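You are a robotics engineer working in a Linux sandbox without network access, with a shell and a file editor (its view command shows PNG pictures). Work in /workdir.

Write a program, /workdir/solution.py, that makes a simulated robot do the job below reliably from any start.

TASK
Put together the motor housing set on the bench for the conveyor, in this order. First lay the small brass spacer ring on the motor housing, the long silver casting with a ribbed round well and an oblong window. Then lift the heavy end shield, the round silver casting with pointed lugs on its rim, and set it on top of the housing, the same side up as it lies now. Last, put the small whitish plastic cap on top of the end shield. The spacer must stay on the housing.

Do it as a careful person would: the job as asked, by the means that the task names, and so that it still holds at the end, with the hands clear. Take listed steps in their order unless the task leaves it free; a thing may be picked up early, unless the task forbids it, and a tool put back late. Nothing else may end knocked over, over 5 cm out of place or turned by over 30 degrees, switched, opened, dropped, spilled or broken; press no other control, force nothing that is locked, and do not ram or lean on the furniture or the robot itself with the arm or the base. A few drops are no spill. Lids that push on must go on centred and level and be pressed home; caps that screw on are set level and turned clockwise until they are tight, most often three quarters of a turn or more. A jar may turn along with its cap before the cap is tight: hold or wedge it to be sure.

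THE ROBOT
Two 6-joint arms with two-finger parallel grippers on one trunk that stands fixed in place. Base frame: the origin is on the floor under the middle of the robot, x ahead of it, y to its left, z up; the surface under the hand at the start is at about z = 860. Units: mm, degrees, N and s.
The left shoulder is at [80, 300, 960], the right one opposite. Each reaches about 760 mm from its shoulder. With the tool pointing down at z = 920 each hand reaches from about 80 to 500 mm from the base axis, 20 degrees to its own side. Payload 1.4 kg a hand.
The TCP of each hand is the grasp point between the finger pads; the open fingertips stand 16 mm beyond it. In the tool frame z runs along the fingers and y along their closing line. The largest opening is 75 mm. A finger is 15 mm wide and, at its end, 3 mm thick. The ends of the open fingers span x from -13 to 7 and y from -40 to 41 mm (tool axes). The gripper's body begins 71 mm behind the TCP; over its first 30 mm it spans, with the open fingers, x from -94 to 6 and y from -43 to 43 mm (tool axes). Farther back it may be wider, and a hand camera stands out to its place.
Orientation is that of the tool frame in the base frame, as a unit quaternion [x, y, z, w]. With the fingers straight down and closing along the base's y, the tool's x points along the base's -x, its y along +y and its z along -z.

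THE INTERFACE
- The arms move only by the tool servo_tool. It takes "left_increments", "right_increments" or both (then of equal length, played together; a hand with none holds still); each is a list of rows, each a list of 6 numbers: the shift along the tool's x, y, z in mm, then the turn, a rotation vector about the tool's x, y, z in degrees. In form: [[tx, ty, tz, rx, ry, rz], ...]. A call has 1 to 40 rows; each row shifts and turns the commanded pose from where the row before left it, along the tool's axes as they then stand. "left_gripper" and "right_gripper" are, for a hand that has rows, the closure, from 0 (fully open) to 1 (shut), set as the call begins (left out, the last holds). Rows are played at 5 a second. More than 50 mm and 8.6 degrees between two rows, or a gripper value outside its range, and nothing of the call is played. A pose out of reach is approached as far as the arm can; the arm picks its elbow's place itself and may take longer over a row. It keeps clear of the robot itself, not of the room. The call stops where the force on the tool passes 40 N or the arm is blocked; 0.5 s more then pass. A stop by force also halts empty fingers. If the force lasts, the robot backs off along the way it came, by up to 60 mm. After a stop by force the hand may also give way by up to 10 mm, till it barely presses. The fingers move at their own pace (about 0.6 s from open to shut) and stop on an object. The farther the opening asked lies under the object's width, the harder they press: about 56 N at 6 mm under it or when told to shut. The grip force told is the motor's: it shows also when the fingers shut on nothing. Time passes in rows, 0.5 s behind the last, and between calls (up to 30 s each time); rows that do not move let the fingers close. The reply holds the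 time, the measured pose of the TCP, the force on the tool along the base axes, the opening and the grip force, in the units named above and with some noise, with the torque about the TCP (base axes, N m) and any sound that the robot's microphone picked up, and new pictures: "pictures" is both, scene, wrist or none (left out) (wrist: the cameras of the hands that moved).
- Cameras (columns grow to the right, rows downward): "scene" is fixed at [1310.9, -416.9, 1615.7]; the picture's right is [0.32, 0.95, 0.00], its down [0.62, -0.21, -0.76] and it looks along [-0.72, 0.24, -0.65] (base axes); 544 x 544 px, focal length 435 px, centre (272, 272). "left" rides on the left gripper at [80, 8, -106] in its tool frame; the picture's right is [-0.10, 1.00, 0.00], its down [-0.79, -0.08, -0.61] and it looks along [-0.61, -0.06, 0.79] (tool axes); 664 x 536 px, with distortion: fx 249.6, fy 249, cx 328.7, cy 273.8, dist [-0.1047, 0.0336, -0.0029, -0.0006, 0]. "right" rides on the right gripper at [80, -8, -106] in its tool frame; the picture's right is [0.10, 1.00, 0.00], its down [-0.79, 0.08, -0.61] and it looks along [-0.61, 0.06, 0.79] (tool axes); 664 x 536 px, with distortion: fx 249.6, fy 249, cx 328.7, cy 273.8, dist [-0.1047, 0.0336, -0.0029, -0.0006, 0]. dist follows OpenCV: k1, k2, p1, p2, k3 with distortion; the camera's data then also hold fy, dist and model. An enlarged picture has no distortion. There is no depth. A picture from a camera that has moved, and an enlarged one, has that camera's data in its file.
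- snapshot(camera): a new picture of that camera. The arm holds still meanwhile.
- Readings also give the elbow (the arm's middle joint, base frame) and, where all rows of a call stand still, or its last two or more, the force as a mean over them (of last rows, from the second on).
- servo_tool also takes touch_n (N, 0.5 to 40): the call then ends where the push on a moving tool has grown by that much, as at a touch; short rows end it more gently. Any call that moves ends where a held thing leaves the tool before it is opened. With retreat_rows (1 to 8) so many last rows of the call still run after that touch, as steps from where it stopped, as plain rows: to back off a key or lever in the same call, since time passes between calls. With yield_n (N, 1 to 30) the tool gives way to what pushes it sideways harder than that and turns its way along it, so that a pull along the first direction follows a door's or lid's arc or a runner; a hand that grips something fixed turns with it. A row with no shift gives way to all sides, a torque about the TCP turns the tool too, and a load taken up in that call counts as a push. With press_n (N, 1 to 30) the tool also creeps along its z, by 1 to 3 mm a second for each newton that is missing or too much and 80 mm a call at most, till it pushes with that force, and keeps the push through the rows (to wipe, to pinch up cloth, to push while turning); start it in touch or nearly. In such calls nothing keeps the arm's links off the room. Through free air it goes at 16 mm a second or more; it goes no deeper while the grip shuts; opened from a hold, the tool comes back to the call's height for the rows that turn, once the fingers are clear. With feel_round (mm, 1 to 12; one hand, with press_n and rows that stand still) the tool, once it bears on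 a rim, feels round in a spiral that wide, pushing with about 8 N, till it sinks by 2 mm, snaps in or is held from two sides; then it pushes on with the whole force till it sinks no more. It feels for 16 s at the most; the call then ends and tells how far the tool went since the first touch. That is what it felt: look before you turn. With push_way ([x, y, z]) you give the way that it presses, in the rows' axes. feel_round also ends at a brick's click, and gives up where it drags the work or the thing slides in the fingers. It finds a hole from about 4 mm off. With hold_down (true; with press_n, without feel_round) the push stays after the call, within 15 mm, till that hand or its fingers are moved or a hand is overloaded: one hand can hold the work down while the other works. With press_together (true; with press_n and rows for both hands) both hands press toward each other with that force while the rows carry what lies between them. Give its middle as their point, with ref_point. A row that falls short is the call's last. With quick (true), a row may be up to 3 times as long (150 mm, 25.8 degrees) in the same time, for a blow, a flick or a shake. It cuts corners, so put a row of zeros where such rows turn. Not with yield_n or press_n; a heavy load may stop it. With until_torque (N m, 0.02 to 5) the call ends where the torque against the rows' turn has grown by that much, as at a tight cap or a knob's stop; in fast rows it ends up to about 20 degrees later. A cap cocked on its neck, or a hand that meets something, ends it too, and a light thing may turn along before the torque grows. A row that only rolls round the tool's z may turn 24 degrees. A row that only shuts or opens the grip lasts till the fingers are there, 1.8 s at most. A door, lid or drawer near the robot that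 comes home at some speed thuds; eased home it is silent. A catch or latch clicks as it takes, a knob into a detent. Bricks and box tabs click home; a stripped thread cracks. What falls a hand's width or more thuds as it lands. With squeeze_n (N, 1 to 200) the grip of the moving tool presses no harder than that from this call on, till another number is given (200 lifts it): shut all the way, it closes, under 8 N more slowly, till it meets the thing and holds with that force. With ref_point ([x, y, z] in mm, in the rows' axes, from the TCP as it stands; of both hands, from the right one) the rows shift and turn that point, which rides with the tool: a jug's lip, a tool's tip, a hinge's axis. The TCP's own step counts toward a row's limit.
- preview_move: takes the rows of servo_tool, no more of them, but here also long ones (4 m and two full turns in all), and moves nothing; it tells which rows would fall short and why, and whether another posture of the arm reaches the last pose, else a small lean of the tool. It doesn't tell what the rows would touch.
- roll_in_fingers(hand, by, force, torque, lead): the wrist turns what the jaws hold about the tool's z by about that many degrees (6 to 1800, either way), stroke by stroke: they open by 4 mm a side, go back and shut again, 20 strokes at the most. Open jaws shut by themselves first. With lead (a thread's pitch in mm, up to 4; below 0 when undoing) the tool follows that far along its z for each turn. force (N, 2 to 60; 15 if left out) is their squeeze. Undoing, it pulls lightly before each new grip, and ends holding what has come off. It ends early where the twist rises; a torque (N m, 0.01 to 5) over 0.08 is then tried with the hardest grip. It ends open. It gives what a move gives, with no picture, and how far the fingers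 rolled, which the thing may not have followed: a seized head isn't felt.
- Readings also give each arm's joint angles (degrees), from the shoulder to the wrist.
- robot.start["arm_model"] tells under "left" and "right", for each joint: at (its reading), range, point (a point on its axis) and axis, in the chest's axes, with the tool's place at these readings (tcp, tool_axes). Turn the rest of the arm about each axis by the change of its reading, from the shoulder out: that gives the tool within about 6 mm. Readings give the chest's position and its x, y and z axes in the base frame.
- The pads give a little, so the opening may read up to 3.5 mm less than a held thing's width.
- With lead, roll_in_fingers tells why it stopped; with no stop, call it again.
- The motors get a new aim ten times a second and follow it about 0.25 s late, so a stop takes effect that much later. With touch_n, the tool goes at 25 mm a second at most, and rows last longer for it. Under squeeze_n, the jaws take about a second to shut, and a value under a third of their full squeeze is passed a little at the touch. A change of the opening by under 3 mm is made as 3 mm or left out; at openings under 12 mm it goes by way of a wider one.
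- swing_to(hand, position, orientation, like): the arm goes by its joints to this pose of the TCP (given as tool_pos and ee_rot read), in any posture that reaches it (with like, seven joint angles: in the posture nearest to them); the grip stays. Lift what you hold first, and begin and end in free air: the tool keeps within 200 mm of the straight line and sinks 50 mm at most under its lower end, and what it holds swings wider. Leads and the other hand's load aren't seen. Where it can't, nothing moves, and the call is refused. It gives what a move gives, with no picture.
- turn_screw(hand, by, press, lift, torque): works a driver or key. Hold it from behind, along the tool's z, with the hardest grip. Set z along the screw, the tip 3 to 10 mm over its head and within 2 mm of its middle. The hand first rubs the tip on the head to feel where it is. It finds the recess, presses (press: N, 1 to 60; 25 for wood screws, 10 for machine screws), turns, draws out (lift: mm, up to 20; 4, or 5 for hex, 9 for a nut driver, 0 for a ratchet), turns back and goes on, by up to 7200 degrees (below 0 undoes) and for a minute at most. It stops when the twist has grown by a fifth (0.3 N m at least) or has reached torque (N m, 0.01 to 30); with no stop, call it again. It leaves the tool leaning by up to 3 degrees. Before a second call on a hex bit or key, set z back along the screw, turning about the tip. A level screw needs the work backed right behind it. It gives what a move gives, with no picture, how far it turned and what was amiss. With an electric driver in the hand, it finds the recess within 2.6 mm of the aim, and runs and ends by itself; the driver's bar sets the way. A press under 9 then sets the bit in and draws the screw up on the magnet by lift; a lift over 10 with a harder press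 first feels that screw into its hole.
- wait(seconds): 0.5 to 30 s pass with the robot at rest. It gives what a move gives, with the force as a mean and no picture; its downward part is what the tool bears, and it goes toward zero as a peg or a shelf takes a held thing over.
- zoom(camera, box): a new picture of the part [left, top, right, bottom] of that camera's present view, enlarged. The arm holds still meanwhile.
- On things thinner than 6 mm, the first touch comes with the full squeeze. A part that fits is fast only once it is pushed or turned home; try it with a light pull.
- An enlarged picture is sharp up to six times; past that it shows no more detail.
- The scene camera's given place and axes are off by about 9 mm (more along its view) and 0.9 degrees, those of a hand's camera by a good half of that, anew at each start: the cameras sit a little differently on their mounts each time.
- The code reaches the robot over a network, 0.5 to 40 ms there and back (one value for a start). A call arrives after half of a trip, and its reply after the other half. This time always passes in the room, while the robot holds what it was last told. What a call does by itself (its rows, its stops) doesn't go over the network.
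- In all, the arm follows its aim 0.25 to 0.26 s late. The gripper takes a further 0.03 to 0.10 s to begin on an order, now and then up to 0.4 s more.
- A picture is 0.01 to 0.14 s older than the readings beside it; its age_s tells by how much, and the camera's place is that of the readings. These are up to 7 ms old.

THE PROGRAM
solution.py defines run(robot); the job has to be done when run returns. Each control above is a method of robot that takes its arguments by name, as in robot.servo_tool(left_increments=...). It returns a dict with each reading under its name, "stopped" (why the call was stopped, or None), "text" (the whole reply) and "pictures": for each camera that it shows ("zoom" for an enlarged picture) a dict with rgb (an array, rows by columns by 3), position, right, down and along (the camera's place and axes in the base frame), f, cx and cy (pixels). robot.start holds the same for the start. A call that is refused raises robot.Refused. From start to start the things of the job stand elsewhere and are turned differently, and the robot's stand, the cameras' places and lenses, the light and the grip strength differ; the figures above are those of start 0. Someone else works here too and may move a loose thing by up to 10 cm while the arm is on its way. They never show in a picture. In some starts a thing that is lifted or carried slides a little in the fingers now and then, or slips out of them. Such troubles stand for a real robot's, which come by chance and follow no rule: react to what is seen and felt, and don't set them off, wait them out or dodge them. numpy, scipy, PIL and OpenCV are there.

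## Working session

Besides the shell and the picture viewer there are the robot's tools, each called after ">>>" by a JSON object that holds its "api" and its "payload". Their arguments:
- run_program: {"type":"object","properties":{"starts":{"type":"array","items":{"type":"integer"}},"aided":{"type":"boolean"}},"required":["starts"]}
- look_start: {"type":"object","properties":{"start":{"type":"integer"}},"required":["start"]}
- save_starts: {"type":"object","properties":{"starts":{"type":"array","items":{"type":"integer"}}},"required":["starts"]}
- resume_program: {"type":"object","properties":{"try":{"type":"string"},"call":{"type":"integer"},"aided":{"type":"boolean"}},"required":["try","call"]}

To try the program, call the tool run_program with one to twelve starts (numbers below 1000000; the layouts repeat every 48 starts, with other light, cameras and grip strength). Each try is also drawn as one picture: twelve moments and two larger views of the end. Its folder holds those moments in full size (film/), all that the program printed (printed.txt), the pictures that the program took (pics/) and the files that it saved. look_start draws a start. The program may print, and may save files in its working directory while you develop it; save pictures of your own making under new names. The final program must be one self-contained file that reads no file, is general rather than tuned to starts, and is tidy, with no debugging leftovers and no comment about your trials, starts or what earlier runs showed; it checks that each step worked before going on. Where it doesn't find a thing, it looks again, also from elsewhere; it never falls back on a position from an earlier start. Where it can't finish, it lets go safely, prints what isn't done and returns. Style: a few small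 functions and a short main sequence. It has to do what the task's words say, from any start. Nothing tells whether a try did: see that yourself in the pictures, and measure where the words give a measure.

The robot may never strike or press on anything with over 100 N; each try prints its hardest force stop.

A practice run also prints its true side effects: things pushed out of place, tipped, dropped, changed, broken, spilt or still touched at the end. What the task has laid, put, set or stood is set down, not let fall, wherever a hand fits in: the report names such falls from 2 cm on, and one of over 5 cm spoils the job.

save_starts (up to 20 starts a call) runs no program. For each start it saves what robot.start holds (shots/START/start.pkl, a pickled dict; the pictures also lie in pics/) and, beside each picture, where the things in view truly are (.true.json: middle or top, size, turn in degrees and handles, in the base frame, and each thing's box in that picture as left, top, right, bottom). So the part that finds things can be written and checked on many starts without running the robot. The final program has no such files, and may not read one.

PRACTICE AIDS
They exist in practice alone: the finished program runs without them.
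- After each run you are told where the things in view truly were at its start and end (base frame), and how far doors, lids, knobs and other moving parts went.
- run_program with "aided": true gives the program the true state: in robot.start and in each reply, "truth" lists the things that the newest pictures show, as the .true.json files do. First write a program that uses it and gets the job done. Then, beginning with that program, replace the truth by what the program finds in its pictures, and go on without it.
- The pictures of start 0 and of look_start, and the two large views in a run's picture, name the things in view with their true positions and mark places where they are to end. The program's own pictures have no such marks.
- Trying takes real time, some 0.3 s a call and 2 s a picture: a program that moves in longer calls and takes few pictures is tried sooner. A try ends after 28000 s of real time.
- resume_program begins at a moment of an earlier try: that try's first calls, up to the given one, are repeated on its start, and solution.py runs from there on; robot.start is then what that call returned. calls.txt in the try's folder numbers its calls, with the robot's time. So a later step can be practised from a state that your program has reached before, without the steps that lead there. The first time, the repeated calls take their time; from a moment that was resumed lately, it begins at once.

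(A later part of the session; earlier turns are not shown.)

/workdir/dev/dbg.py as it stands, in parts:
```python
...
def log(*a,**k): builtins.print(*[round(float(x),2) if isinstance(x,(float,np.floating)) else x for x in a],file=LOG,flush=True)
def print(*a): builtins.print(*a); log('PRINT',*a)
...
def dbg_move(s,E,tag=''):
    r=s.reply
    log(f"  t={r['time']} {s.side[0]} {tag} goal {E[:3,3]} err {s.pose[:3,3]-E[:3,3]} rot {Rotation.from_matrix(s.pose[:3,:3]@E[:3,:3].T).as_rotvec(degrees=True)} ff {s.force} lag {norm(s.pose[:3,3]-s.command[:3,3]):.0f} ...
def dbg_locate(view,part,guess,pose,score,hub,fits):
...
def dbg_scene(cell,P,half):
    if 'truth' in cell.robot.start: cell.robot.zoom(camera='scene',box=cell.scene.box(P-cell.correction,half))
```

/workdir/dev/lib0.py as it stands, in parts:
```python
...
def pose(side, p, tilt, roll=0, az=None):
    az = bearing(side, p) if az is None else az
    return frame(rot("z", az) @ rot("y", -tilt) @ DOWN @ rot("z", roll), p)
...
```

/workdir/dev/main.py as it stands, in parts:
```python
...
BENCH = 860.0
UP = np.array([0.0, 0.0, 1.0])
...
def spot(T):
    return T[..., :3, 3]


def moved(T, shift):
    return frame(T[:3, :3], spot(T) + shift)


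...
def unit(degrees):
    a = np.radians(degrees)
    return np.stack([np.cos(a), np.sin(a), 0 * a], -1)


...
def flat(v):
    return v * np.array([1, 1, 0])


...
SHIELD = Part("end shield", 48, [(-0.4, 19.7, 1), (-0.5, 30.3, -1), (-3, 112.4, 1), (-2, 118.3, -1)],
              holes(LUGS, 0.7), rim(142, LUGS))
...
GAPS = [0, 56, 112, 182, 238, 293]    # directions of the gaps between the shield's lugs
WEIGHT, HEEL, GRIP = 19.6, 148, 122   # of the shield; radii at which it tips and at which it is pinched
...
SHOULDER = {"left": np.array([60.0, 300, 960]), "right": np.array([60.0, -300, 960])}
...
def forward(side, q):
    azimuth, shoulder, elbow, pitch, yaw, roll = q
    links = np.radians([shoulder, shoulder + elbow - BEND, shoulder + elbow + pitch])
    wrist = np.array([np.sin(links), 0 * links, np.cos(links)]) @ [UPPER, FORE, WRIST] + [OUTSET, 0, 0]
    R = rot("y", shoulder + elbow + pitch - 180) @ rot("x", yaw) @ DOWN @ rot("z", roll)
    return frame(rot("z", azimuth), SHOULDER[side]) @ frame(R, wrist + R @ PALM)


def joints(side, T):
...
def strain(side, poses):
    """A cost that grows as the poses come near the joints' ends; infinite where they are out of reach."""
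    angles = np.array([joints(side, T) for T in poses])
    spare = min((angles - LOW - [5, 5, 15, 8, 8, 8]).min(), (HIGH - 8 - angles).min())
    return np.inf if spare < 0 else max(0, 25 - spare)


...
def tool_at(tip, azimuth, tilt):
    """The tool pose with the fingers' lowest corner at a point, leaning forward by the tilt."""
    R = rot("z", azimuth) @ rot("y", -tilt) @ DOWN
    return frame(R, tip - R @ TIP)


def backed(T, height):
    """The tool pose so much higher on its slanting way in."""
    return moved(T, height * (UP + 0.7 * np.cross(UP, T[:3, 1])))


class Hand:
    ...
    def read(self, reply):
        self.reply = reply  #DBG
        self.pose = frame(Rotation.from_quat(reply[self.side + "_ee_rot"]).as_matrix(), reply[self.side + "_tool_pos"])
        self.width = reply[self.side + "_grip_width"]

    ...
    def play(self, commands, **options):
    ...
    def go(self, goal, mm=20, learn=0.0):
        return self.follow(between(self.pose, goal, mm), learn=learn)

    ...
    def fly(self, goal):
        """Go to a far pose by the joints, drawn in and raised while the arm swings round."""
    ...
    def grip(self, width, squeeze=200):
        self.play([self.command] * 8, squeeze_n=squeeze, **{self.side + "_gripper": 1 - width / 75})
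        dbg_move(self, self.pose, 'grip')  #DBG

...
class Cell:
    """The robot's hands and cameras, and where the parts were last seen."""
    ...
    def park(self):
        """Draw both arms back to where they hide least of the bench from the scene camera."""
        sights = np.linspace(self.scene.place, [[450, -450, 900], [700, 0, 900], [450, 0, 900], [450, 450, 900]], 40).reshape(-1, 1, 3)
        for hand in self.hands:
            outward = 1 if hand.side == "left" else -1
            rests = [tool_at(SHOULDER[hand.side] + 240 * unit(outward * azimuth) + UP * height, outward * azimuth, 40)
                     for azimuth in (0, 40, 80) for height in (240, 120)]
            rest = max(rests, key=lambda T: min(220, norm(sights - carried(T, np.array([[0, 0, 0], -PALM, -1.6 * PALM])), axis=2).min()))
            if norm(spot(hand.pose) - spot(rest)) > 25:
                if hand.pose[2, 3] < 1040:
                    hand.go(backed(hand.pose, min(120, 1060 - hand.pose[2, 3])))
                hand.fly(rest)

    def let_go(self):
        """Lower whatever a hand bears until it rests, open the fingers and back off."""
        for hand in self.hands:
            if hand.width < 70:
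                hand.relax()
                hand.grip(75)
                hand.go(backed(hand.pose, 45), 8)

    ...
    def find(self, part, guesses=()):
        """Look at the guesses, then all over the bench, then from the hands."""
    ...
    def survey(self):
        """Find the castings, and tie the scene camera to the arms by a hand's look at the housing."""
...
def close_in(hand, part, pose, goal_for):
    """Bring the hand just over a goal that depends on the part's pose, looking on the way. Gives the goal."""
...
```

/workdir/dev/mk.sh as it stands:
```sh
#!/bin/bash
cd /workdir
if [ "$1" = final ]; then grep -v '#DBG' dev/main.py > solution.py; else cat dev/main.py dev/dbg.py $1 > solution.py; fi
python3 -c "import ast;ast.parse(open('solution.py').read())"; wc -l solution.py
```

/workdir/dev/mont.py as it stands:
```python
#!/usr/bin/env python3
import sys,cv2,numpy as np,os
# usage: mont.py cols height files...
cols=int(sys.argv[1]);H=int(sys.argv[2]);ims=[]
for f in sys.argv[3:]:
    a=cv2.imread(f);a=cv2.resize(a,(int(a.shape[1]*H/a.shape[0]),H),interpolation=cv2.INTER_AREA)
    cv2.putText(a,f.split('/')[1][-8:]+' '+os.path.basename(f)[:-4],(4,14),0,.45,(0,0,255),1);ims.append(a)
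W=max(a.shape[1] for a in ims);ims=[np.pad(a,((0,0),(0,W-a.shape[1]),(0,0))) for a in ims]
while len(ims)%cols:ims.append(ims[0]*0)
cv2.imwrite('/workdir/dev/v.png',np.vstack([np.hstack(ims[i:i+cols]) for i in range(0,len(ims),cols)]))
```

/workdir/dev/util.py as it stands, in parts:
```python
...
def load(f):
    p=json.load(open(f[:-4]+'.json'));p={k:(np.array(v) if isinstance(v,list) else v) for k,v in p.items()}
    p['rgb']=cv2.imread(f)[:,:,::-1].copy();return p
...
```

```bash
cd /workdir; P=runs/025_start13/pics; Q=runs/025_start21/pics; ls $Q | grep zoom.png | tr '\n' ' '; python3 dev/mont.py 3 500 $P/094_zoom.png $P/178_zoom.png $P/174_right.png $P/089_right.png $P/185_zoom.png $P/198_zoom.png
```

```text
006_zoom.png 010_zoom.png 015_zoom.png 019_zoom.png 022_zoom.png 026_zoom.png 027_zoom.png 034_zoom.png 038_zoom.png 044_zoom.png 078_zoom.png 080_zoom.png 083_zoom.png 084_zoom.png 099_zoom.png 109_zoom.png 110_zoom.png 130_zoom.png 144_zoom.png 146_zoom.png 163_zoom.png 173_zoom.png 174_zoom.png 188_zoom.png 197_zoom.png 198_zoom.png 217_zoom.png 226_zoom.png 227_zoom.png 247_zoom.png 256_zoom.png 257_zoom.png 273_zoom.png 287_zoom.png 288_zoom.png 305_zoom.png 314_zoom.png 315_zoom.png 331_zoom.png 
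```

View /workdir/dev/v.png

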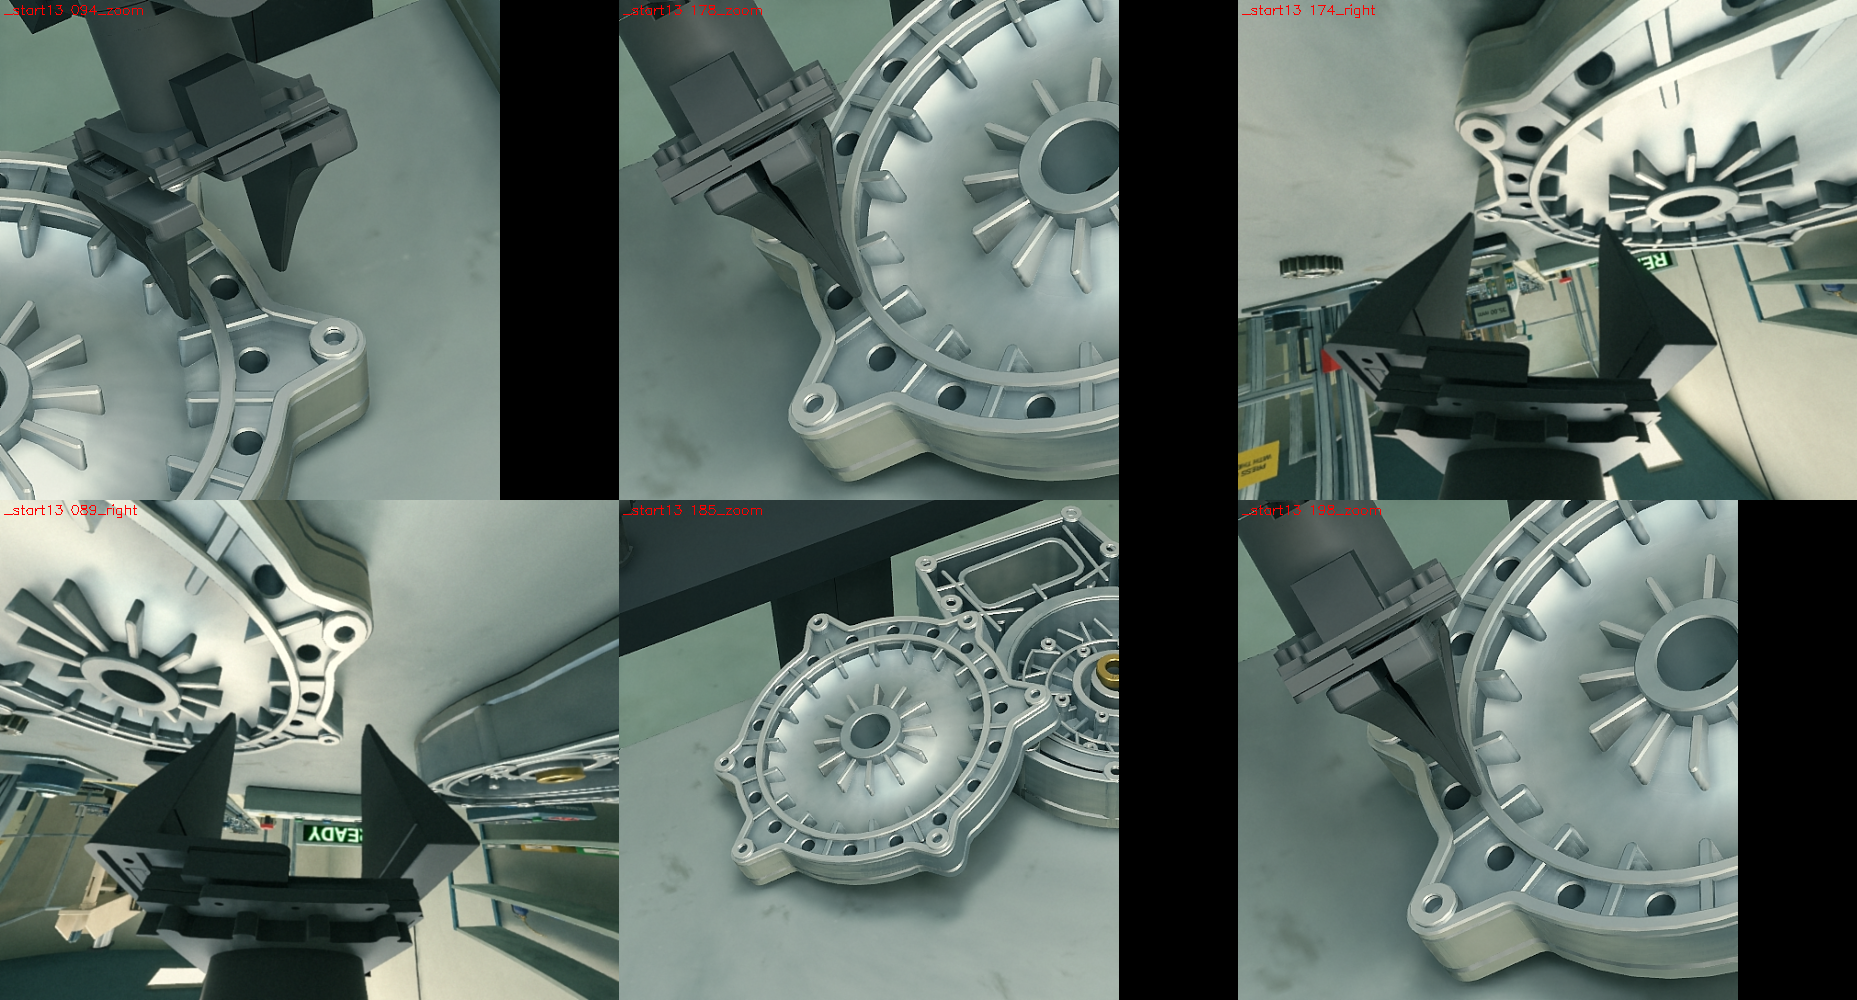

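```bash
cd /workdir; Q=runs/025_start21/pics; ls $Q | grep -v json | tr '\n' ' '; python3 dev/mont.py 3 500 $Q/099_zoom.png $Q/130_zoom.png $Q/163_zoom.png $Q/188_zoom.png $Q/217_zoom.png $Q/247_zoom.png; grep "grip goal" runs/025_start21/log.txt | cut -c1-200; cat runs/022*/log.txt | cut -c1-220 | head -60
```

```text
000_left.png 000_right.png 000_scene.png 006_zoom.png 010_zoom.png 012_right.png 015_zoom.png 019_zoom.png 022_zoom.png 026_zoom.png 027_zoom.png 028_scene.png 034_zoom.png 036_left.png 038_zoom.png 041_left.png 044_zoom.png 056_left.png 060_left.png 078_zoom.png 080_zoom.png 081_scene.png 083_zoom.png 084_zoom.png 085_scene.png 091_right.png 094_right.png 099_zoom.png 109_zoom.png 110_zoom.png 111_scene.png 118_right.png 124_right.png 130_zoom.png 144_zoom.png 146_zoom.png 147_scene.png 153_right.png 158_right.png 163_zoom.png 173_zoom.png 174_zoom.png 175_scene.png 180_right.png 183_right.png 188_zoom.png 197_zoom.png 198_zoom.png 199_scene.png 206_right.png 211_right.png 217_zoom.png 226_zoom.png 227_zoom.png 228_scene.png 235_right.png 241_right.png 247_zoom.png 256_zoom.png 257_zoom.png 258_scene.png 265_right.png 268_right.png 273_zoom.png 287_zoom.png 288_zoom.png 289_scene.png 295_right.png 298_right.png 305_zoom.png 314_zoom.png 315_zoom.png 316_scene.png 322_right.png 326_right.png 331_zoom.png   t=39.0 l grip goal [541.6 179.5 903.9] err [0. 0. 0.] rot [0. 0. 0.] ff [0. 0. 0.] lag 11 F [-0.5, -0.3, 1.3] w 61.9 g 0.0 
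  t=43.9 l grip goal [555.6 166.  879. ] err [0. 0. 0.] rot [0. 0. 0.] ff [0. 0. 0.] lag 7 F [-2.5, 0.1, -0.4] w 35.7 g 28.4 
  t=66.0 l grip goal [592.2 -26.4 941.1] err [0. 0. 0.] rot [0. 0. 0.] ff [0. 0. 0.] lag 1 F [1.5, -2.3, 0.0] w 61.9 g 0.0 
  t=70.2 l grip goal [566.  -11.1 992.6] err [0. 0. 0.] rot [0. 0. 0.] ff [0. 0. 0.] lag 5 F [6.6, -3.6, 2.0] w 74.9 g 0.1 
  t=95.4 r grip goal [ 663.2 -319.9  919.9] err [0. 0. 0.] rot [0. 0. 0.] ff [0. 0. 0.] lag 6 F [-7.6, -0.1, -0.3] w 33.8 g 50.6 
  t=103.6 r grip goal [ 658.2 -320.2  927. ] err [0. 0. 0.] rot [0. 0. 0.] ff [0. 0. 0.] lag 10 F [5.6, 0.8, 0.1] w 74.9 g 0.1 
  t=129.4 r grip goal [ 654.9 -320.6  926.6] err [0. 0. 0.] rot [0. 0. 0.] ff [0. 0. 0.] lag 24 F [-7.1, 1.2, 0.6] w 31.2 g 50.0 
  t=146.3 r grip goal [ 642.9 -326.9 1019.6] err [0. 0. 0.] rot [0. 0. 0.] ff [0. 0. 0.] lag 2 F [-1.4, -0.1, -1.0] w 74.9 g 0.0 
  t=169.1 r grip goal [ 659.  -321.6  920.3] err [0. 0. 0.] rot [0. 0. 0.] ff [0. 0. 0.] lag 9 F [-3.6, 0.8, 0.7] w 33.4 g 50.3 
  t=178.2 r grip goal [ 663.  -327.5  935.6] err [0. 0. 0.] rot [0. 0. 0.] ff [0. 0. 0.] lag 5 F [4.6, -0.3, -0.6] w 74.9 g 0.0 
  t=199.5 r grip goal [ 658.4 -322.5  920.3] err [0. 0. 0.] rot [0. 0. 0.] ff [0. 0. 0.] lag 10 F [-0.8, 1.2, -0.5] w 33.8 g 49.8 
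  t=208.4 r grip goal [ 662.6 -326.2  941.4] err [0. 0. 0.] rot [0. 0. 0.] ff [0. 0. 0.] lag 6 F [3.8, 1.2, -0.4] w 74.9 g 0.1 
  t=233.9 r grip goal [ 656.1 -323.2  923.8] err [0. 0. 0.] rot [0. 0. 0.] ff [0. 0. 0.] lag 18 F [-4.2, 1.3, 1.1] w 31.9 g 50.0 
  t=242.3 r grip goal [ 646.3 -325.2  930.7] err [0. 0. 0.] rot [0. 0. 0.] ff [0. 0. 0.] lag 9 F [0.1, 0.2, -1.6] w 74.9 g 0.1 
  t=268.9 r grip goal [ 650.7 -325.7  920.7] err [0. 0. 0.] rot [0. 0. 0.] ff [0. 0. 0.] lag 20 F [-8.1, 0.9, 0.0] w 34.6 g 50.0 
  t=277.9 r grip goal [ 641.7 -325.3  930. ] err [0. 0. 0.] rot [0. 0. 0.] ff [0. 0. 0.] lag 11 F [6.7, 0.3, -0.2] w 74.9 g 0.1 
  t=300.9 r grip goal [ 645.6 -327.5  919.5] err [0. 0. 0.] rot [0. 0. 0.] ff [0. 0. 0.] lag 9 F [-2.7, 0.8, 1.1] w 34.6 g 50.0 
  t=319.2 r grip goal [ 654.6 -357.6  981.7] err [0. 0. 0.] rot [0. 0. 0.] ff [0. 0. 0.] lag 2 F [-3.8, 0.3, -2.2] w 74.9 g 0.1 
  t=343.1 r grip goal [ 636.3 -330.5  919.3] err [0. 0. 0.] rot [0. 0. 0.] ff [0. 0. 0.] lag 7 F [-6.6, 0.1, -0.2] w 34.2 g 49.8 
  t=351.4 r grip goal [ 632.2 -334.8  931.4] err [0. 0. 0.] rot [0. 0. 0.] ff [0. 0. 0.] lag 7 F [3.0, 1.2, -1.8] w 74.5 g 0.0 
  t=375.1 r grip goal [ 628.5 -331.5  925.3] err [0. 0. 0.] rot [0. 0. 0.] ff [0. 0. 0.] lag 23 F [0.2, 0.5, 3.0] w 31.5 g 50.0 
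  t=382.3 r grip goal [ 624.1 -335.3  934.7] err [0. 0. 0.] rot [0. 0. 0.] ff [0. 0. 0.] lag 1 F [1.7, -0.1, 0.9] w 74.9 g 0.0 
t=1.6 right goal [ 297.3 -245.1 1010. ] err [-0.8 -0.4 -0.3] rot [-0.1  0.2 -0.1] sag [ 0.  -0.  -0.1 -0.1  0.1 -0.1] F [-4.7 -0.8 -2.4] M [0.02, -0.07, -0.01] w 74.9 g 0.1 
t=3.1 left goal [ 305.3  300.1 1005. ] err [-1.   0.  -0.6] rot [ 0.   0.2 -0. ] sag [ 0.   0.  -0.2 -0.1 -0.  -0. ] F [-4.4 -0.5 -3.4] M [0.0, -0.04, 0.0] w 74.9 g 0.0 
t=4.6 right goal [ 364.9 -214.2 1058. ] err [-0.1  0.   1.2] rot [-0.1 -0.3  0.1] sag [-0.   0.1 -0.  -0.1  0.1 -0.1] F [-2.8 -1.9 -3.9] M [-0.04, 0.05, 0.02] w 74.9 g 0.1 
mount [-4.5  0.5  4.8] 0.58
[ 489.2 -175.8  898. ] 0.9375
t=8.7 right goal [451.9 -59.5 961. ] err [-1.  -0.5 -1.3] rot [-0.2  0.7  0.3] sag [ 0.  -0.1  0.2 -0.5 -0.1  0.1] F [-6.8 -4.3 -2.6] M [-0.01, 0.09, 0.1] w 74.9 g 0.1 
t=9.4 right goal [451.9 -59.5 941. ] err [ 0.8  0.3 -0.7] rot [ 0.3 -0.4  0.1] sag [ 0.1  0.1 -0.4  0.3 -0.1  0.2] F [3.9 2.5 1.7] M [-0.05, 0.08, 0.06] w 74.9 g 0.0 
t=11.3 right goal [451.9 -59.5 901. ] err [0.8 1.4 2.3] rot [-0.1 -0.  -0.3] sag [ 0.1  0.1 -0.4  0.3 -0.1  0.2] F [1.2 0.8 2.7] M [-0.04, 0.1, -0.02] w 74.9 g 0.0 
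   grip t 15.2 q [33.1 27.6 89.5 35.6 -8.9 16.4] cmd-q [ 0.2  0.5  0.8 -0.8  0.2  0.1] lag [7.8 0.6] lev [-432.8 -310.5  -65. ] F [1.6 0.  3.1] tip [454.8 -59.2 885.8] w 54.5 55.1
t=17.3 right goal [453.6 -60.2 906.9] err [ 1.4 -1.   0.4] rot [-0.1 -0.  -0.3] sag [ 0.1  0.1 -0.4  0.3 -0.1  0.2] F [ -1.4  -1.  -13.9] M [0.14, -0.17, 0.06] w 54.5 g 55.6 
   ramp t 18.8 q [32.6 27.3 88.9 36.2 -8.3 16.5] cmd-q [-0.1 -4.3 -2.9 -3.6 -0.1  0.2] lag [64.1 10.7] lev [-433.4 -312.2  -65.8] F [  0.   -0.4 -14.5] tip [456.3 -60.6 890. ] w 54.5 54.8
t=20.7 right goal [456.3 -67.5 935.3] err [-0.3  0.1  2.6] rot [-0.1 -0.   0. ] sag [ 0.1  0.1 -0.4  0.3 -0.1  0.2] F [ 6.   5.7 -9. ] M [-0.29, -0.03, -0.19] w 54.5 g 54.9 
   raise t 22.2 q [29.4 24.1 87.  39.5 -1.5 16.3] cmd-q [-0.3 -4.  -2.9 -4.3  1.   0.5] lag [63.9 11.2] lev [-431.4 -323.4  -73.2] F [  0.1   1.3 -11.3] tip [457.  -65.2 920.5] w 54.5 55.2
   TRUTH [('shield', [490.0, -183.0, 902.0], 52.0, 7)]
t=24.1 right goal [460.2 -79.3 966. ] err [0.1 1.7 4.6] rot [-0.3 -0.4 -0.2] sag [ 0.1  0.1 -0.4  0.3 -0.1  0.2] F [ -7.   -2.3 -15.2] M [0.01, -0.33, -0.07] w 54.5 g 54.8 
   raise t 25.6 q [25.2 21.7 83.9 43.2  6.3 16.4] cmd-q [-0.5 -3.8 -2.5 -4.7  2.5  0.5] lag [60.9 11.2] lev [-429.2 -331.6  -79.5] F [ 2.2  2.9 -9.8] tip [460.8 -73.3 954.8] w 54.5 54.4
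   TRUTH [('shield', [492.0, -188.0, 921.0], 51.0, 14)]
t=27.5 right goal [465.  -94.6 995.1] err [ 0.   1.1 10.1] rot [ 0.3 -0.8 -0.2] sag [ 0.1  0.1 -0.4  0.3 -0.1  0.2] F [ -5.6   0.  -13.3] M [-0.21, -0.15, -0.11] w 54.5 g 54.2 
   raise t 29.0 q [20.1 20.  80.3 47.1 15.  16. ] cmd-q [-0.3 -3.3 -2.3 -4.7  3.5  0.8] lag [55.7 10.7] lev [-423.6 -333.3  -81.4] F [ -3.   -0.1 -11. ] tip [465.2 -87.1 989.2] w 54.5 55.3
   TRUTH [('shield', [495.0, -197.0, 939.0], 51.0, 21)]
t=30.9 right goal [ 470.7 -113.2 1022. ] err [ 0.3  2.8 10.7] rot [ 0.  -1.1 -0.3] sag [ 0.1  0.1 -0.4  0.3 -0.1  0.2] F [ 0.1  2.6 -6.5] M [-0.94, 0.12, -0.25] w 54.5 g 54.3 
   raise t 32.5 q [15.1 20.2 75.7 51.2 23.2 15.4] cmd-q [-0.7 -1.6 -2.  -4.2  5.2  0.9] lag [40.9  8.9] lev [-418.  -326.9  -77. ] F [-5.   2.2 -7.6] tip [ 470.8 -102.2 1017.1] w 54.5 54.6
   TRUTH [('shield', [499.0, -207.0, 955.0], 51.0, 27)]
t=35.0 left goal [ 400.   80. 1030.] err [ 0.4 -0.2  2.5] rot [-0.4 -0.2  0.3] sag [ 0.   0.1 -0.1 -0.  -0.1  0.2] F [ 2.  -0.3  1.5] M [0.09, 0.1, -0.05] w 74.9 g 0.1 
t=36.5 left goal [400.  50. 945.] err [-0.4  0.3 -2.3] rot [ 0.2  0.3 -0.1] sag [-0.  -0.  -0.1 -0.  -0.   0.1] F [-2.7  0.6  1.5] M [0.01, 0.09, 0.09] w 74.9 g 0.0 
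t=40.0 left goal [ 399.8   50.6 1042.6] err [0.9 0.5 1.3] rot [-0.1 -0.4  0. ] sag [-0.1  0.1 -0.2  0.2  0.   0. ] F [-0.5  0.1 -3.7] M [-0.03, -0.09, 0.01] w 74.9 g 0.0 
t=43.0 left goal [ 300.  300. 1220.] err [-3.1 -0.1  3.3] rot [ 0.1 -0.6  0. ] sag [-0.   0.4  0.   0.1 -0.1  0.1] F [-1.1 -3.  -6.4] M [-0.03, -0.11, 0.04] w 74.9 g 0.0 
t=44.9 right goal [465.  -94.6 995.1] err [-1.7  2.5  7.3] rot [ 0.2 -0.3  0.6] sag [ 0.1  0.1 -0.4  0.3 -0.1  0.2] F [-0.2 -1.  -5.8] M [-0.27, -0.02, 0.1] w 54.5 g 55.3 
   lower t 46.4 q [20.2 20.4 80.2 47.4 15.4 15.4] cmd-q [ 0.  -1.9 -1.3 -5.8  2.4  1.9] lag [42.5  9. ] lev [-422.4 -330.4  -78.4] F [-0.4  0.3 -4.8] tip [463.2 -85.7 986.2] w 54.5 55.8
   TRUTH [('shield', [494.0, -197.0, 938.0], 51.0, 20)]
t=48.3 right goal [460.2 -79.3 966. ] err [-1.3  3.5  4.1] rot [ 0.2 -0.   0.6] sag [ 0.1  0.1 -0.4  0.3 -0.1  0.2] F [ 0.1 -0.9 -5.7] M [0.03, -0.09, 0.18] w 54.5 g 54.9 
   lower t 49.8 q [25.2 22.  83.8 43.3  7.1 16. ] cmd-q [ 0.  -2.3 -1.4 -5.6  1.1  1.4] lag [45.5  9.3] lev [-428.8 -330.1  -77.9] F [-0.3  0.5 -6.5] tip [459.6 -71.7 953.3] w 54.5 54.6
   TRUTH [('shield', [492.0, -188.0, 920.0], 52.0, 13)]
t=51.8 right goal [456.3 -67.5 935.3] err [-0.9  1.8  1.8] rot [0.3 0.1 0.6] sag [ 0.1  0.1 -0.4  0.3 -0.1  0.2] F [ -6.6  -4.8 -10.5] M [-0.05, -0.04, 0.26] w 54.5 g 55.0 
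   lower t 53.3 q [29.4 24.2 87.2 39.2 -0.8 15.9] cmd-q [ 0.2 -2.2 -2.  -4.8 -0.4  1.3] lag [47.2  9.1] lev [-431.7 -323.7  -73.6] F [-1.8 -1.6 -9.2] tip [456.2 -63.1 919.9] w 54.5 54.6
   TRUTH [('shield', [490.0, -183.0, 902.0], 52.0, 7)]
t=55.2 right goal [453.3 -59.5 903.2] err [1.  1.3 1.5] rot [0.6 0.3 0.3] sag [ 0.1  0.1 -0.4  0.3 -0.1  0.2] F [ 2.6 -1.6 -6. ] M [0.36, 0.33, 0.25] w 54.5 g 54.8 
   lower t 56.8 q [32.9 27.7 89.  35.7 -8.2 16.2] cmd-q [ 0.5 -2.4 -1.8 -4.2 -1.9  0.5] lag [44.9  8.5] lev [-434.4 -311.8  -65.9] F [ 1.6 -1.3 -6.3] tip [455.7 -57.7 887.3] w 54.5 54.8
   TRUTH [('shield', [489.0, -178.0, 884.0], 51.0, 0)]
t=58.9 right goal [453.3 -59.5 903.2] err [0.2 0.7 0.4] rot [0.4 0.4 0.5] sag [ 0.1  0.1 -0.4  0.3 -0.1  0.2] F [4.9 1.2 2.9] M [0.5, 0.2, 0.31] w 54.5 g 55.1 
   down t 60.4 q [32.9 27.7 89.2 35.8 -8.1 16. ] cmd-q [ 0.5  0.2  0.3 -0.3 -1.3  0.8] lag [2.7 1.1] lev [-433.2 -310.5  -64.8] F [ 3.  -1.2  1.2] tip [454.8 -58.3 886.1] w 54.5 55.5
t=64.2 right goal [453.3 -59.5 953.2] err [-0.8  0.3 -0.8] rot [-0.   0.2  0. ] sag [ 0.1  0.1 -0.4  0.3 -0.1  0.2] F [-0.6 -0.2 -2.3] M [0.05, -0.02, -0.03] w 74.6 g 0.1 
   TRUTH [('shield', [489.0, -178.0, 884.0], 51.0, 0)]
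```

View /workdir/dev/v.png

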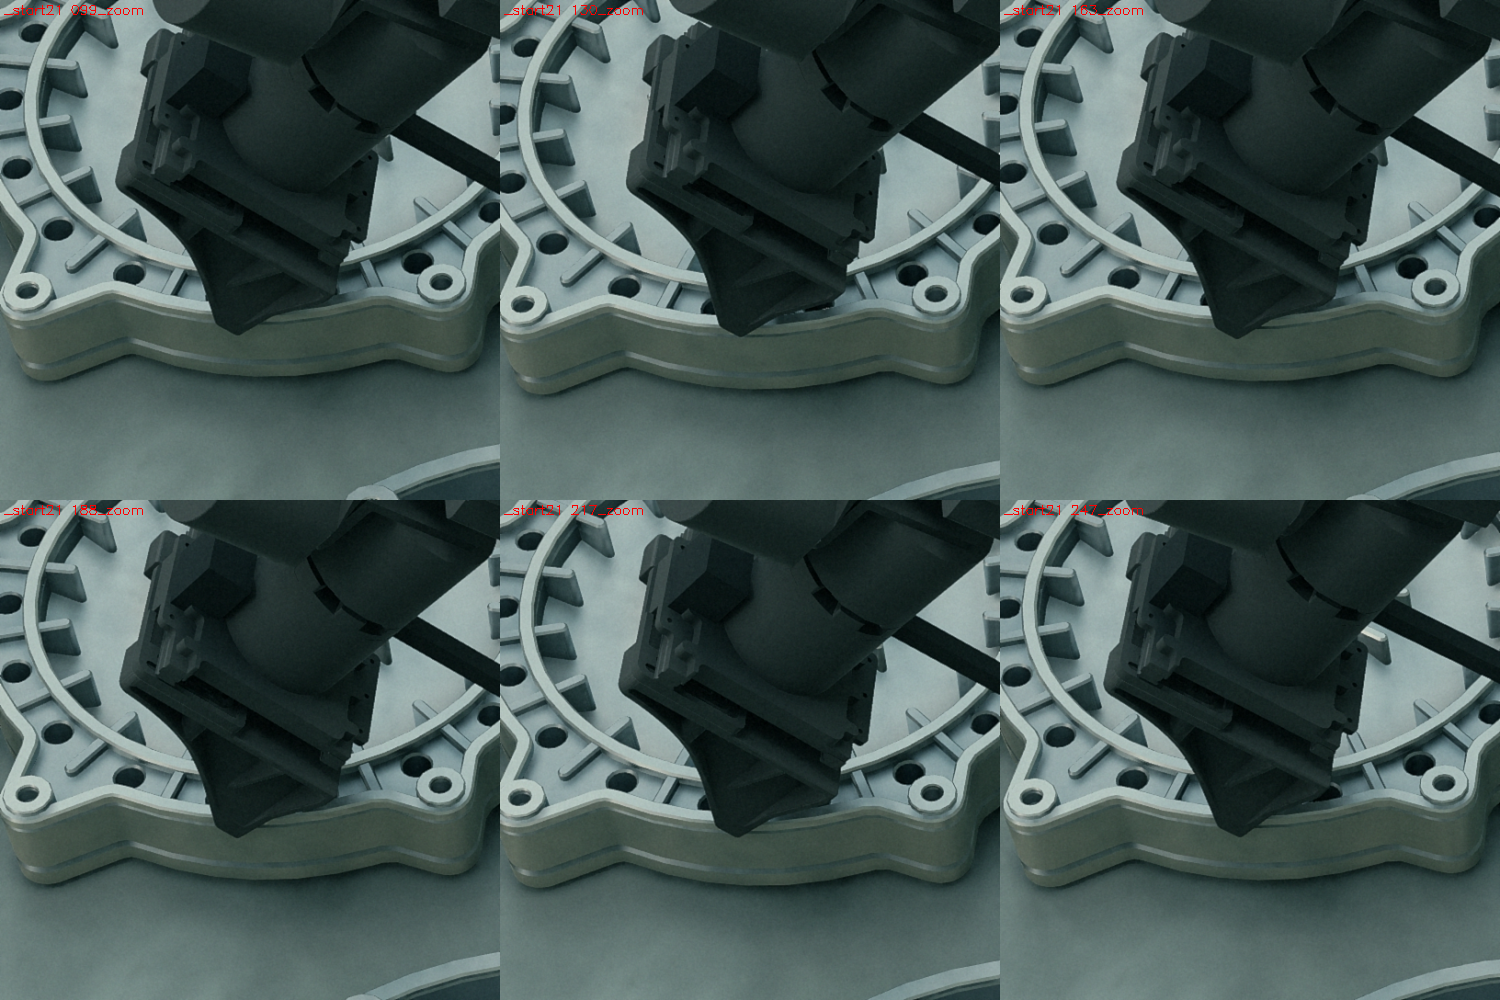

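```bash
cd /workdir; grep -o "ODD.*" runs/025_start13/log.txt | head -2; sed -i "s/'ODD '+k+': '+str(v)/'ODD '+str(v)[:160]/" dev/dbg.py
cat > dev/x1.py <<'E'
def run(robot):
    cell = Cell(robot); hand = cell.hands[0]
    for r,az,tilt,mode in ((560,20,45,'z'),(560,20,45,'pitch'),(560,20,45,'shoulder'),(420,20,25,'z'),(420,20,45,'z'),(420,20,45,'hold')):
        P=flat(SHOULDER['left'])+unit(az)*r+UP*BENCH
        T=tool_at(P,az,tilt)
        hand.fly(backed(T,80)); hand.grip(0); hand.go(moved(T,-UP*8),6)
        c0=hand.command; q0=joints('left',c0)
        def cmd(k):
            if mode in('z','hold'): return moved(c0,-UP*k)
            if mode=='pitch': return forward('left',q0+np.array([0,0,0,k/5,0,0]))
            if mode=='shoulder': return forward('left',q0+np.array([0,k/10,0,0,0,0]))
        for k in range(20,170,6):
            ok=hand.play([cmd(k)]*(5 if mode!='hold' else 1))
            C=cmd(k)
            log(mode,r,tilt,k,'lag',norm(spot(C)-spot(hand.pose)),'rot',np.degrees(Rotation.from_matrix(C[:3,:3]@hand.pose[:3,:3].T).magnitude()),'dq',joints('left',C)-joints('left',hand.pose),hand.reply['left_contact_force'],hand.reply['stopped'] or '')
            if not ok: break
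        hand.go(backed(T,80),10)
E
dev/mk.sh dev/x1.py; python3 - <<'E'
import json
for s in (21,13,45,47,28):
    print(s,[(a['name'],a['centre']) for a in json.load(open(f'shots/{s}/pics/000_scene.true.json'))['things']])
E
```

```text
ODD left hand out of reach, approached as far as the arm can: row 26 (row 26: joint 4 at its end (1 is at the shoulder); short by 25.0 mm and 0.0 degrees)
ODD right hand out of reach, approached as far as the arm can: row 7 (row 7: joint 4 at its end (1 is at the shoulder); short by 23.0 mm and 3.0 degrees)
845 solution.py
21 [('twelve millimetre brass spacer', [561.0, 162.0, 866.0]), ('motor housing', [557.0, -29.0, 899.0]), ('end shield', [621.0, -436.0, 884.0]), ('blanking cap', [635.0, 257.0, 870.0]), ('kitchen scale tare button', [654.0, 545.0, 879.0]), ('ball bearing', [828.0, 319.0, 872.0]), ('ball bearing', [828.0, 224.0, 872.0])]
13 [('twelve millimetre brass spacer', [538.0, 296.0, 866.0]), ('motor housing', [519.0, 80.0, 899.0]), ('end shield', [513.0, -350.0, 884.0]), ('blanking cap', [616.0, 294.0, 870.0]), ('kitchen scale', [740.0, 650.0, 869.0])]
45 [('twelve millimetre brass spacer', [505.0, 275.0, 866.0]), ('motor housing', [556.0, 29.0, 899.0]), ('end shield', [548.0, -370.0, 884.0]), ('blanking cap', [666.0, 311.0, 870.0]), ('kitchen scale tare button', [604.0, 545.0, 879.0]), ('kitchen scale', [690.0, 600.0, 869.0])]
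47 [('twelve millimetre brass spacer', [389.0, 252.0, 866.0]), ('motor housing', [507.0, -53.0, 899.0]), ('end shield', [514.0, -460.0, 884.0]), ('blanking cap', [614.0, 263.0, 870.0]), ('kitchen scale tare button', [604.0, 495.0, 879.0]), ('ball bearing', [709.0, 328.0, 872.0]), ('ball bearing', [709.0, 233.0, 872.0]), ('bearing tray', [751.0, 280.0, 877.0])]
28 [('twelve millimetre brass spacer', [441.0, 278.0, 866.0]), ('motor housing', [492.0, 77.0, 899.0]), ('end shield', [521.0, -310.0, 884.0]), ('blanking cap', [674.0, 322.0, 870.0]), ('kitchen scale', [740.0, 550.0, 869.0])]
```

```bash
cd /workdir; sed -i 's/(560,20,/(560,8,/g; s/(420,20,/(420,8,/g' dev/x1.py; dev/mk.sh dev/x1.py; cat > dev/q.py <<'E'
import sys; sys.path.insert(0,'/workdir/dev')
exec(open('/workdir/dev/main.py').read())
import pickle, json
np.set_printoptions(suppress=True,precision=1,linewidth=220,legacy='1.25')
def log(*a,**k): pass
dbg_locate=dbg_move=tru=dbg_scene=log
E
python3 - <<'E'
exec(open('/workdir/dev/q.py').read())
for r in (200,240):
  for h in (120,180,240):
    for t in (25,40,55):
        print(r,h,t,joints('left',tool_at(SHOULDER['left']+r*unit(0)+UP*h,0,t)))
d=pickle.load(open('shots/13/start.pkl','rb'))
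for j in d['arm_model']['left']['joints'] if 'joints' in d['arm_model']['left'] else d['arm_model']['left']: print(j)
E
```

```text
845 solution.py
200 120 25 [  0. -22.  95.  82.   0.   0.]
200 120 40 [  0.  -36.6 107.4  69.2   0.    0. ]
200 120 55 [  0.  -51.7 120.3  56.4   0.    0. ]
200 180 25 [  0.  -13.5  72.6  95.9   0.    0. ]
200 180 40 [  0.  -28.4  87.6  80.8   0.    0. ]
200 180 55 [  0.  -43.3 102.6  65.7   0.    0. ]
200 240 25 [  0.    3.2  34.6 117.2   0.    0. ]
200 240 40 [  0.  -16.7  61.4  95.2   0.    0. ]
200 240 55 [  0.  -33.1  81.5  76.6   0.    0. ]
240 120 25 [  0.  -14.3  90.1  79.1   0.    0. ]
240 120 40 [  0.  -29.1 104.8  64.3   0.    0. ]
240 120 55 [  0.  -44.  119.6  49.3   0.    0. ]
240 180 25 [ 0.  -5.9 66.9 94.   0.   0. ]
240 180 40 [  0.  -21.7  84.9  76.7   0.    0. ]
240 180 55 [  0.  -36.8 101.9  59.8   0.    0. ]
240 240 25 [  0.   13.8  21.9 119.4   0.    0. ]
240 240 40 [  0.  -10.2  57.9  92.3   0.    0. ]
240 240 55 [  0.  -27.4  80.7  71.7   0.    0. ]
at
range
point
axis
slides
tcp
tool_axes
```

>>> {"api": "run_program", "payload": {"starts": [47], "aided": true}}

```text
start 47: the program ran to its end; ended at 148 s after 82 calls; force stops 5, the hardest at 43 N; side effects: none; picture: runs/026_start47/film.png
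truly, at the start (base frame, mm): twelve millimetre brass spacer middle [389.0, 252.0, 866.0], turned -175.0 degrees; motor housing middle [507.0, -53.0, 899.0], turned 177.0 degrees; end shield middle [514.0, -460.0, 884.0], turned 14.0 degrees; blanking cap middle [614.0, 263.0, 870.0], turned -71.0 degrees; kitchen scale tare button middle [604.0, 495.0, 879.0], slid to -0.0 (shut 0.0, open 2.0); ball bearing middle [709.0, 328.0, 872.0], turned -90.0 degrees; ball bearing middle [709.0, 233.0, 872.0], turned -70.0 degrees; bearing tray middle [751.0, 280.0, 877.0], turned -90.0 degrees
truly, at the end (base frame, mm): twelve millimetre brass spacer middle [389.0, 252.0, 866.0], turned -175.0 degrees; motor housing middle [507.0, -53.0, 899.0], turned 177.0 degrees; end shield middle [514.0, -460.0, 884.0], turned 14.0 degrees; blanking cap middle [614.0, 263.0, 870.0], turned -71.0 degrees; kitchen scale tare button middle [604.0, 495.0, 879.0], slid to -0.0 (shut 0.0, open 2.0); ball bearing middle [709.0, 328.0, 872.0], turned -90.0 degrees; ball bearing middle [709.0, 233.0, 872.0], turned -70.0 degrees; kitchen scale middle [690.0, 550.0, 869.0], turned -90.0 degrees; bearing tray middle [751.0, 280.0, 877.0], turned -90.0 degrees; ball bearing middle [792.0, 328.0, 872.0], turned -50.0 degrees
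truly, parts that move: kitchen scale tare button slides from 0 (shut) to 2 (open) mm: -0 at the start, -0 to -0 on the way, -0 at the end; heater start button slides from 0 (shut) to 4 (open) mm: -0 at the start, -0 to -0 on the way, -0 at the end
```

```bash
cd /workdir; cut -c1-330 runs/026_start47/log.txt | grep -v "^  t="
```

```text
z 560 45 20 lag 31.34 rot 2.56 dq [ 0.1  3.   1.  -1.4  0.1  0.1] [-4.1, -1.4, 8.6] 
z 560 45 26 lag 37.34 rot 3.29 dq [ 0.1  3.5  1.1 -1.3  0.1 -0. ] [-6.0, -0.8, 10.8] 
z 560 45 32 lag 43.06 rot 4.05 dq [ 0.1  3.9  1.3 -1.1  0.1  0. ] [-7.2, -1.5, 12.4] 
z 560 45 38 lag 49.18 rot 4.67 dq [ 0.1  4.3  1.5 -1.1  0.   0. ] [-7.1, -1.0, 12.7] 
z 560 45 44 lag 55.14 rot 5.59 dq [ 0.1  4.8  1.4 -0.6  0.1  0.1] [-8.8, -2.4, 13.7] 
z 560 45 50 lag 61.11 rot 6.47 dq [ 0.1  5.2  1.5 -0.2  0.   0.1] [-9.2, -2.6, 13.8] 
z 560 45 56 lag 67.96 rot 7.6 dq [0.1 5.6 1.6 0.5 0.1 0. ] [-10.3, -2.2, 16.9] 
z 560 45 62 lag 73.98 rot 8.27 dq [0.1 6.  1.7 0.6 0.1 0. ] [-12.0, -2.8, 17.4] 
z 560 45 68 lag 85.55 rot 9.4 dq [ 0.1  6.9  2.1  0.4  0.  -0. ] [0.2, -0.8, 0.5] stopped in row 2 (left hand): the force on the tool passed its limit at 40 N (the readings are from after the stop); the commanded pose is now the measured one
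pitch 560 45 20 lag 20.41 rot 3.42 dq [-0.3  1.3  0.2  1.9  0.5 -0.1] [-5.1, -0.9, 2.6] 
pitch 560 45 26 lag 24.95 rot 4.62 dq [-0.3  1.4  0.1  3.1  0.3 -0. ] [-0.8, 0.8, 3.1] 
pitch 560 45 32 lag 29.21 rot 5.56 dq [-0.3  1.3  0.4  3.9  0.5 -0.1] [-3.0, 1.1, 0.9] 
pitch 560 45 38 lag 33.64 rot 6.5 dq [-0.2  1.2  0.6  4.7  0.3 -0. ] [-1.5, -0.5, 2.4] 
pitch 560 45 44 lag 38.31 rot 7.6 dq [-0.2  1.2  0.7  5.7  0.3 -0. ] [1.7, 0.3, 2.8] 
pitch 560 45 50 lag 41.64 rot 8.07 dq [-0.2  1.2  1.1  5.8  0.2 -0. ] [-0.8, 0.0, 3.2] 
pitch 560 45 56 lag 46.33 rot 9.27 dq [-0.2  1.2  1.   7.   0.2 -0. ] [1.3, 1.7, 3.0] 
pitch 560 45 62 lag 50.36 rot 10.11 dq [-0.2  1.3  1.2  7.7  0.2 -0.1] [2.8, 1.0, 2.9] 
pitch 560 45 68 lag 53.15 rot 10.55 dq [-0.2  1.2  1.5  7.8  0.1  0.1] [2.0, 0.4, 3.4] 
pitch 560 45 74 lag 57.37 rot 11.65 dq [-0.1  1.3  1.4  8.9 -0.   0. ] [7.3, 1.2, 4.8] 
pitch 560 45 80 lag 60.25 rot 11.97 dq [-0.3  1.3  1.9  8.8  0.1  0. ] [6.0, 0.9, 3.6] 
pitch 560 45 86 lag 63.49 rot 12.92 dq [-0.2  1.5  1.6  9.8 -0.  -0.1] [6.2, 1.7, 3.8] 
pitch 560 45 92 lag 66.46 rot 13.65 dq [-0.2  1.7  1.5 10.4 -0.1 -0.1] [8.3, 0.7, 3.8] 
pitch 560 45 98 lag 69.59 rot 14.23 dq [-0.2  1.7  1.8 10.7 -0.  -0.1] [3.9, 1.2, 4.3] 
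pitch 560 45 104 lag 73.16 rot 14.92 dq [-0.1  1.7  2.1 11.2 -0.1 -0. ] [6.1, 0.7, 3.9] 
pitch 560 45 110 lag 75.61 rot 15.19 dq [-0.2  1.7  2.5 11.  -0.1 -0.1] [5.3, 1.6, 4.7] 
pitch 560 45 116 lag 79.25 rot 16.13 dq [-0.2  1.7  2.5 11.9 -0.1 -0.1] [6.4, 1.7, 4.5] 
pitch 560 45 122 lag 81.44 rot 16.6 dq [-0.2  1.9  2.6 12.1 -0.  -0.1] [6.3, 2.0, 5.7] 
pitch 560 45 128 lag 84.77 rot 17.33 dq [-0.3  1.9  2.8 12.7 -0.1 -0.1] [6.0, 0.5, 5.8] 
pitch 560 45 134 lag 87.08 rot 17.91 dq [-0.2  2.1  2.7 13.1 -0.1 -0. ] [8.5, 2.3, 5.7] 
pitch 560 45 140 lag 100.95 rot 21.03 dq [-0.2  2.4  2.9 15.7  0.  -0.1] [0.5, 0.1, 0.0] stopped in row 5 (left hand): the arm was blocked (hand on something outside); the commanded pose is now the measured one
shoulder 560 45 20 lag 24.42 rot 0.49 dq [ 0.1  3.6 -0.1 -3.9 -0.2 -0.1] [-10.1, -1.5, 8.7] 
shoulder 560 45 26 lag 28.98 rot 0.19 dq [-0.   4.   0.1 -4.1 -0.2 -0.1] [-12.8, -1.7, 10.7] 
shoulder 560 45 32 lag 33.92 rot 0.68 dq [ 0.   4.5  0.1 -4.  -0.2 -0.1] [-12.6, -1.3, 12.9] 
shoulder 560 45 38 lag 38.82 rot 1.26 dq [-0.   5.2 -0.  -3.9 -0.2 -0.1] [-13.0, -2.7, 13.8] 
shoulder 560 45 44 lag 43.95 rot 1.75 dq [-0.   5.7  0.1 -4.1 -0.2 -0.1] [-13.7, -1.8, 14.4] 
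shoulder 560 45 50 lag 49.32 rot 2.2 dq [ 0.   6.2  0.3 -4.3 -0.2 -0. ] [-14.2, -1.8, 15.6] 
shoulder 560 45 56 lag 54.43 rot 2.8 dq [ 0.1  6.7  0.3 -4.3 -0.2 -0.1] [-12.5, -1.6, 17.9] 
shoulder 560 45 62 lag 59.68 rot 3.39 dq [ 0.   7.3  0.3 -4.2 -0.2 -0.1] [-15.5, -2.5, 21.2] 
shoulder 560 45 68 lag 64.74 rot 3.74 dq [-0.   7.7  0.6 -4.6 -0.2 -0.1] [-19.3, -2.8, 21.4] 
shoulder 560 45 74 lag 69.83 rot 4.34 dq [ 0.1  8.2  0.6 -4.5 -0.3 -0. ] [-17.4, -1.8, 22.9] 
shoulder 560 45 80 lag 75.12 rot 4.83 dq [ 0.1  8.8  0.8 -4.7 -0.3 -0. ] [-19.7, -2.0, 24.4] 
shoulder 560 45 86 lag 79.1 rot 5.07 dq [ 0.1  9.1  1.  -5.1 -0.3 -0.1] [-17.9, -2.8, 25.4] 
shoulder 560 45 92 lag 80.96 rot 5.31 dq [ 0.1  9.3  1.  -5.  -0.3 -0.1] [-18.8, -2.5, 26.6] 
shoulder 560 45 98 lag 86.06 rot 5.91 dq [ 0.   9.9  0.9 -4.9 -0.3 -0.1] [-16.7, -1.5, 28.2] 
shoulder 560 45 104 lag 91.18 rot 6.36 dq [ 0.1 10.3  1.1 -5.1 -0.3 -0.1] [-20.3, -3.1, 29.6] 
shoulder 560 45 110 lag 107.85 rot 7.33 dq [ 0.1 12.1  1.7 -6.5 -0.3 -0.1] [-1.5, 0.3, 3.5] stopped in row 4 (left hand): the arm was blocked (hand on something outside); the commanded pose is now the measured one
z 420 25 20 lag 23.78 rot 1.58 dq [-0.1  2.8  1.6 -6.  -0.3 -0.3] [-6.7, -0.7, 18.9] 
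z 420 25 26 lag 28.9 rot 1.36 dq [-0.   3.6  1.9 -6.7 -0.4 -0.3] [-7.2, -0.2, 21.9] 
z 420 25 32 lag 34.05 rot 1.05 dq [-0.1  4.3  2.  -7.3 -0.4 -0.3] [-9.1, -1.3, 24.5] 
z 420 25 38 lag 39.45 rot 0.82 dq [-0.1  5.1  2.2 -8.  -0.3 -0.3] [-10.8, -0.5, 27.5] 
z 420 25 44 lag 41.87 rot 1.15 dq [-0.1  5.4  2.5 -9.  -0.4 -0.3] [-12.0, -1.9, 28.6] 
z 420 25 50 lag 46.88 rot 1.15 dq [ -0.1   6.    3.  -10.   -0.4  -0.3] [-12.0, -1.4, 31.5] 
z 420 25 56 lag 52.41 rot 1.15 dq [ -0.1   6.6   3.5 -11.2  -0.4  -0.3] [-15.3, -0.9, 34.0] 
z 420 25 62 lag 67.79 rot 2.62 dq [ -0.1   8.5   4.6 -15.7  -0.4  -0.3] [-0.8, -0.2, 5.5] stopped in row 2 (left hand): the force on the tool passed its limit at 43 N (the readings are from after the stop); the commanded pose is now the measured one
z 420 45 20 lag 19.23 rot 1.6 dq [-0.1  2.7  0.8 -2.   0.   0.1] [-4.9, -0.6, 9.6] 
z 420 45 26 lag 24.97 rot 2.37 dq [-0.   3.2  1.2 -2.  -0.1  0. ] [-8.6, -1.3, 13.5] 
z 420 45 32 lag 33.03 rot 3.14 dq [-0.1  4.3  1.5 -2.7  0.1 -0. ] [-0.3, -1.1, 1.6] stopped in row 3 (left hand): the force on the tool passed its limit at 40 N (the readings are from after the stop); the commanded pose is now the measured one
hold 420 45 20 lag 25.3 rot 0.77 dq [-0.   4.2  1.4 -5.  -0.5  0.1] [-0.1, 0.4, -0.7] stopped in row 1 (left hand): the force on the tool passed its limit at 40 N (the readings are from after the stop); the commanded pose is now the measured one
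```

```bash
cd /workdir; sed -i 's/for azimuth in (0, 40, 80) for height in (240, 120)\]/for azimuth in (0, 40, 80) for height in (190, 120)]/' dev/main.py
cat > dev/x2.py <<'E'
def run(robot):
    cell = Cell(robot); cell.survey(); hand = cell.hands[1]
    for gap in GAPS:
        shield=cell.find(SHIELD,[cell.known[SHIELD]])
        opts=[(strain('right',[backed(shield@tool_at(GRIP*unit(gap)-15*UP,gap+side,tilt),h) for h in (0,45,90)])+tilt,side,tilt) for side in(-90,90) for tilt in range(24,53,4)]
        c,side,tilt=min(opts); log('GAP',gap,c,side,tilt)
        if c==np.inf: continue
        pinch=tool_at(GRIP*unit(gap)-15*UP,gap+side,tilt)
        hand.fly(backed(shield@pinch,150))
        G=close_in(hand,SHIELD,shield,lambda p:p@pinch)
        for d in (0,5,10,15,22,30):
            hand.go(moved(G,-UP*d),6); z=hand.pose[2,3]-G[2,3]-15
            if d==30: dbg_scene(cell,spot(hand.pose),90)
            hand.grip(0); log('   RES gap',gap,'tilt',tilt,'asked',-15-d,'reached',z,'after',hand.pose[2,3]-G[2,3]-15,'w',hand.width)
            hand.grip(75); hand.go(G,6)
        cell.let_go(); hand.go(backed(G,60),8)
E
dev/mk.sh dev/x2.py
```

```text
844 solution.py
```

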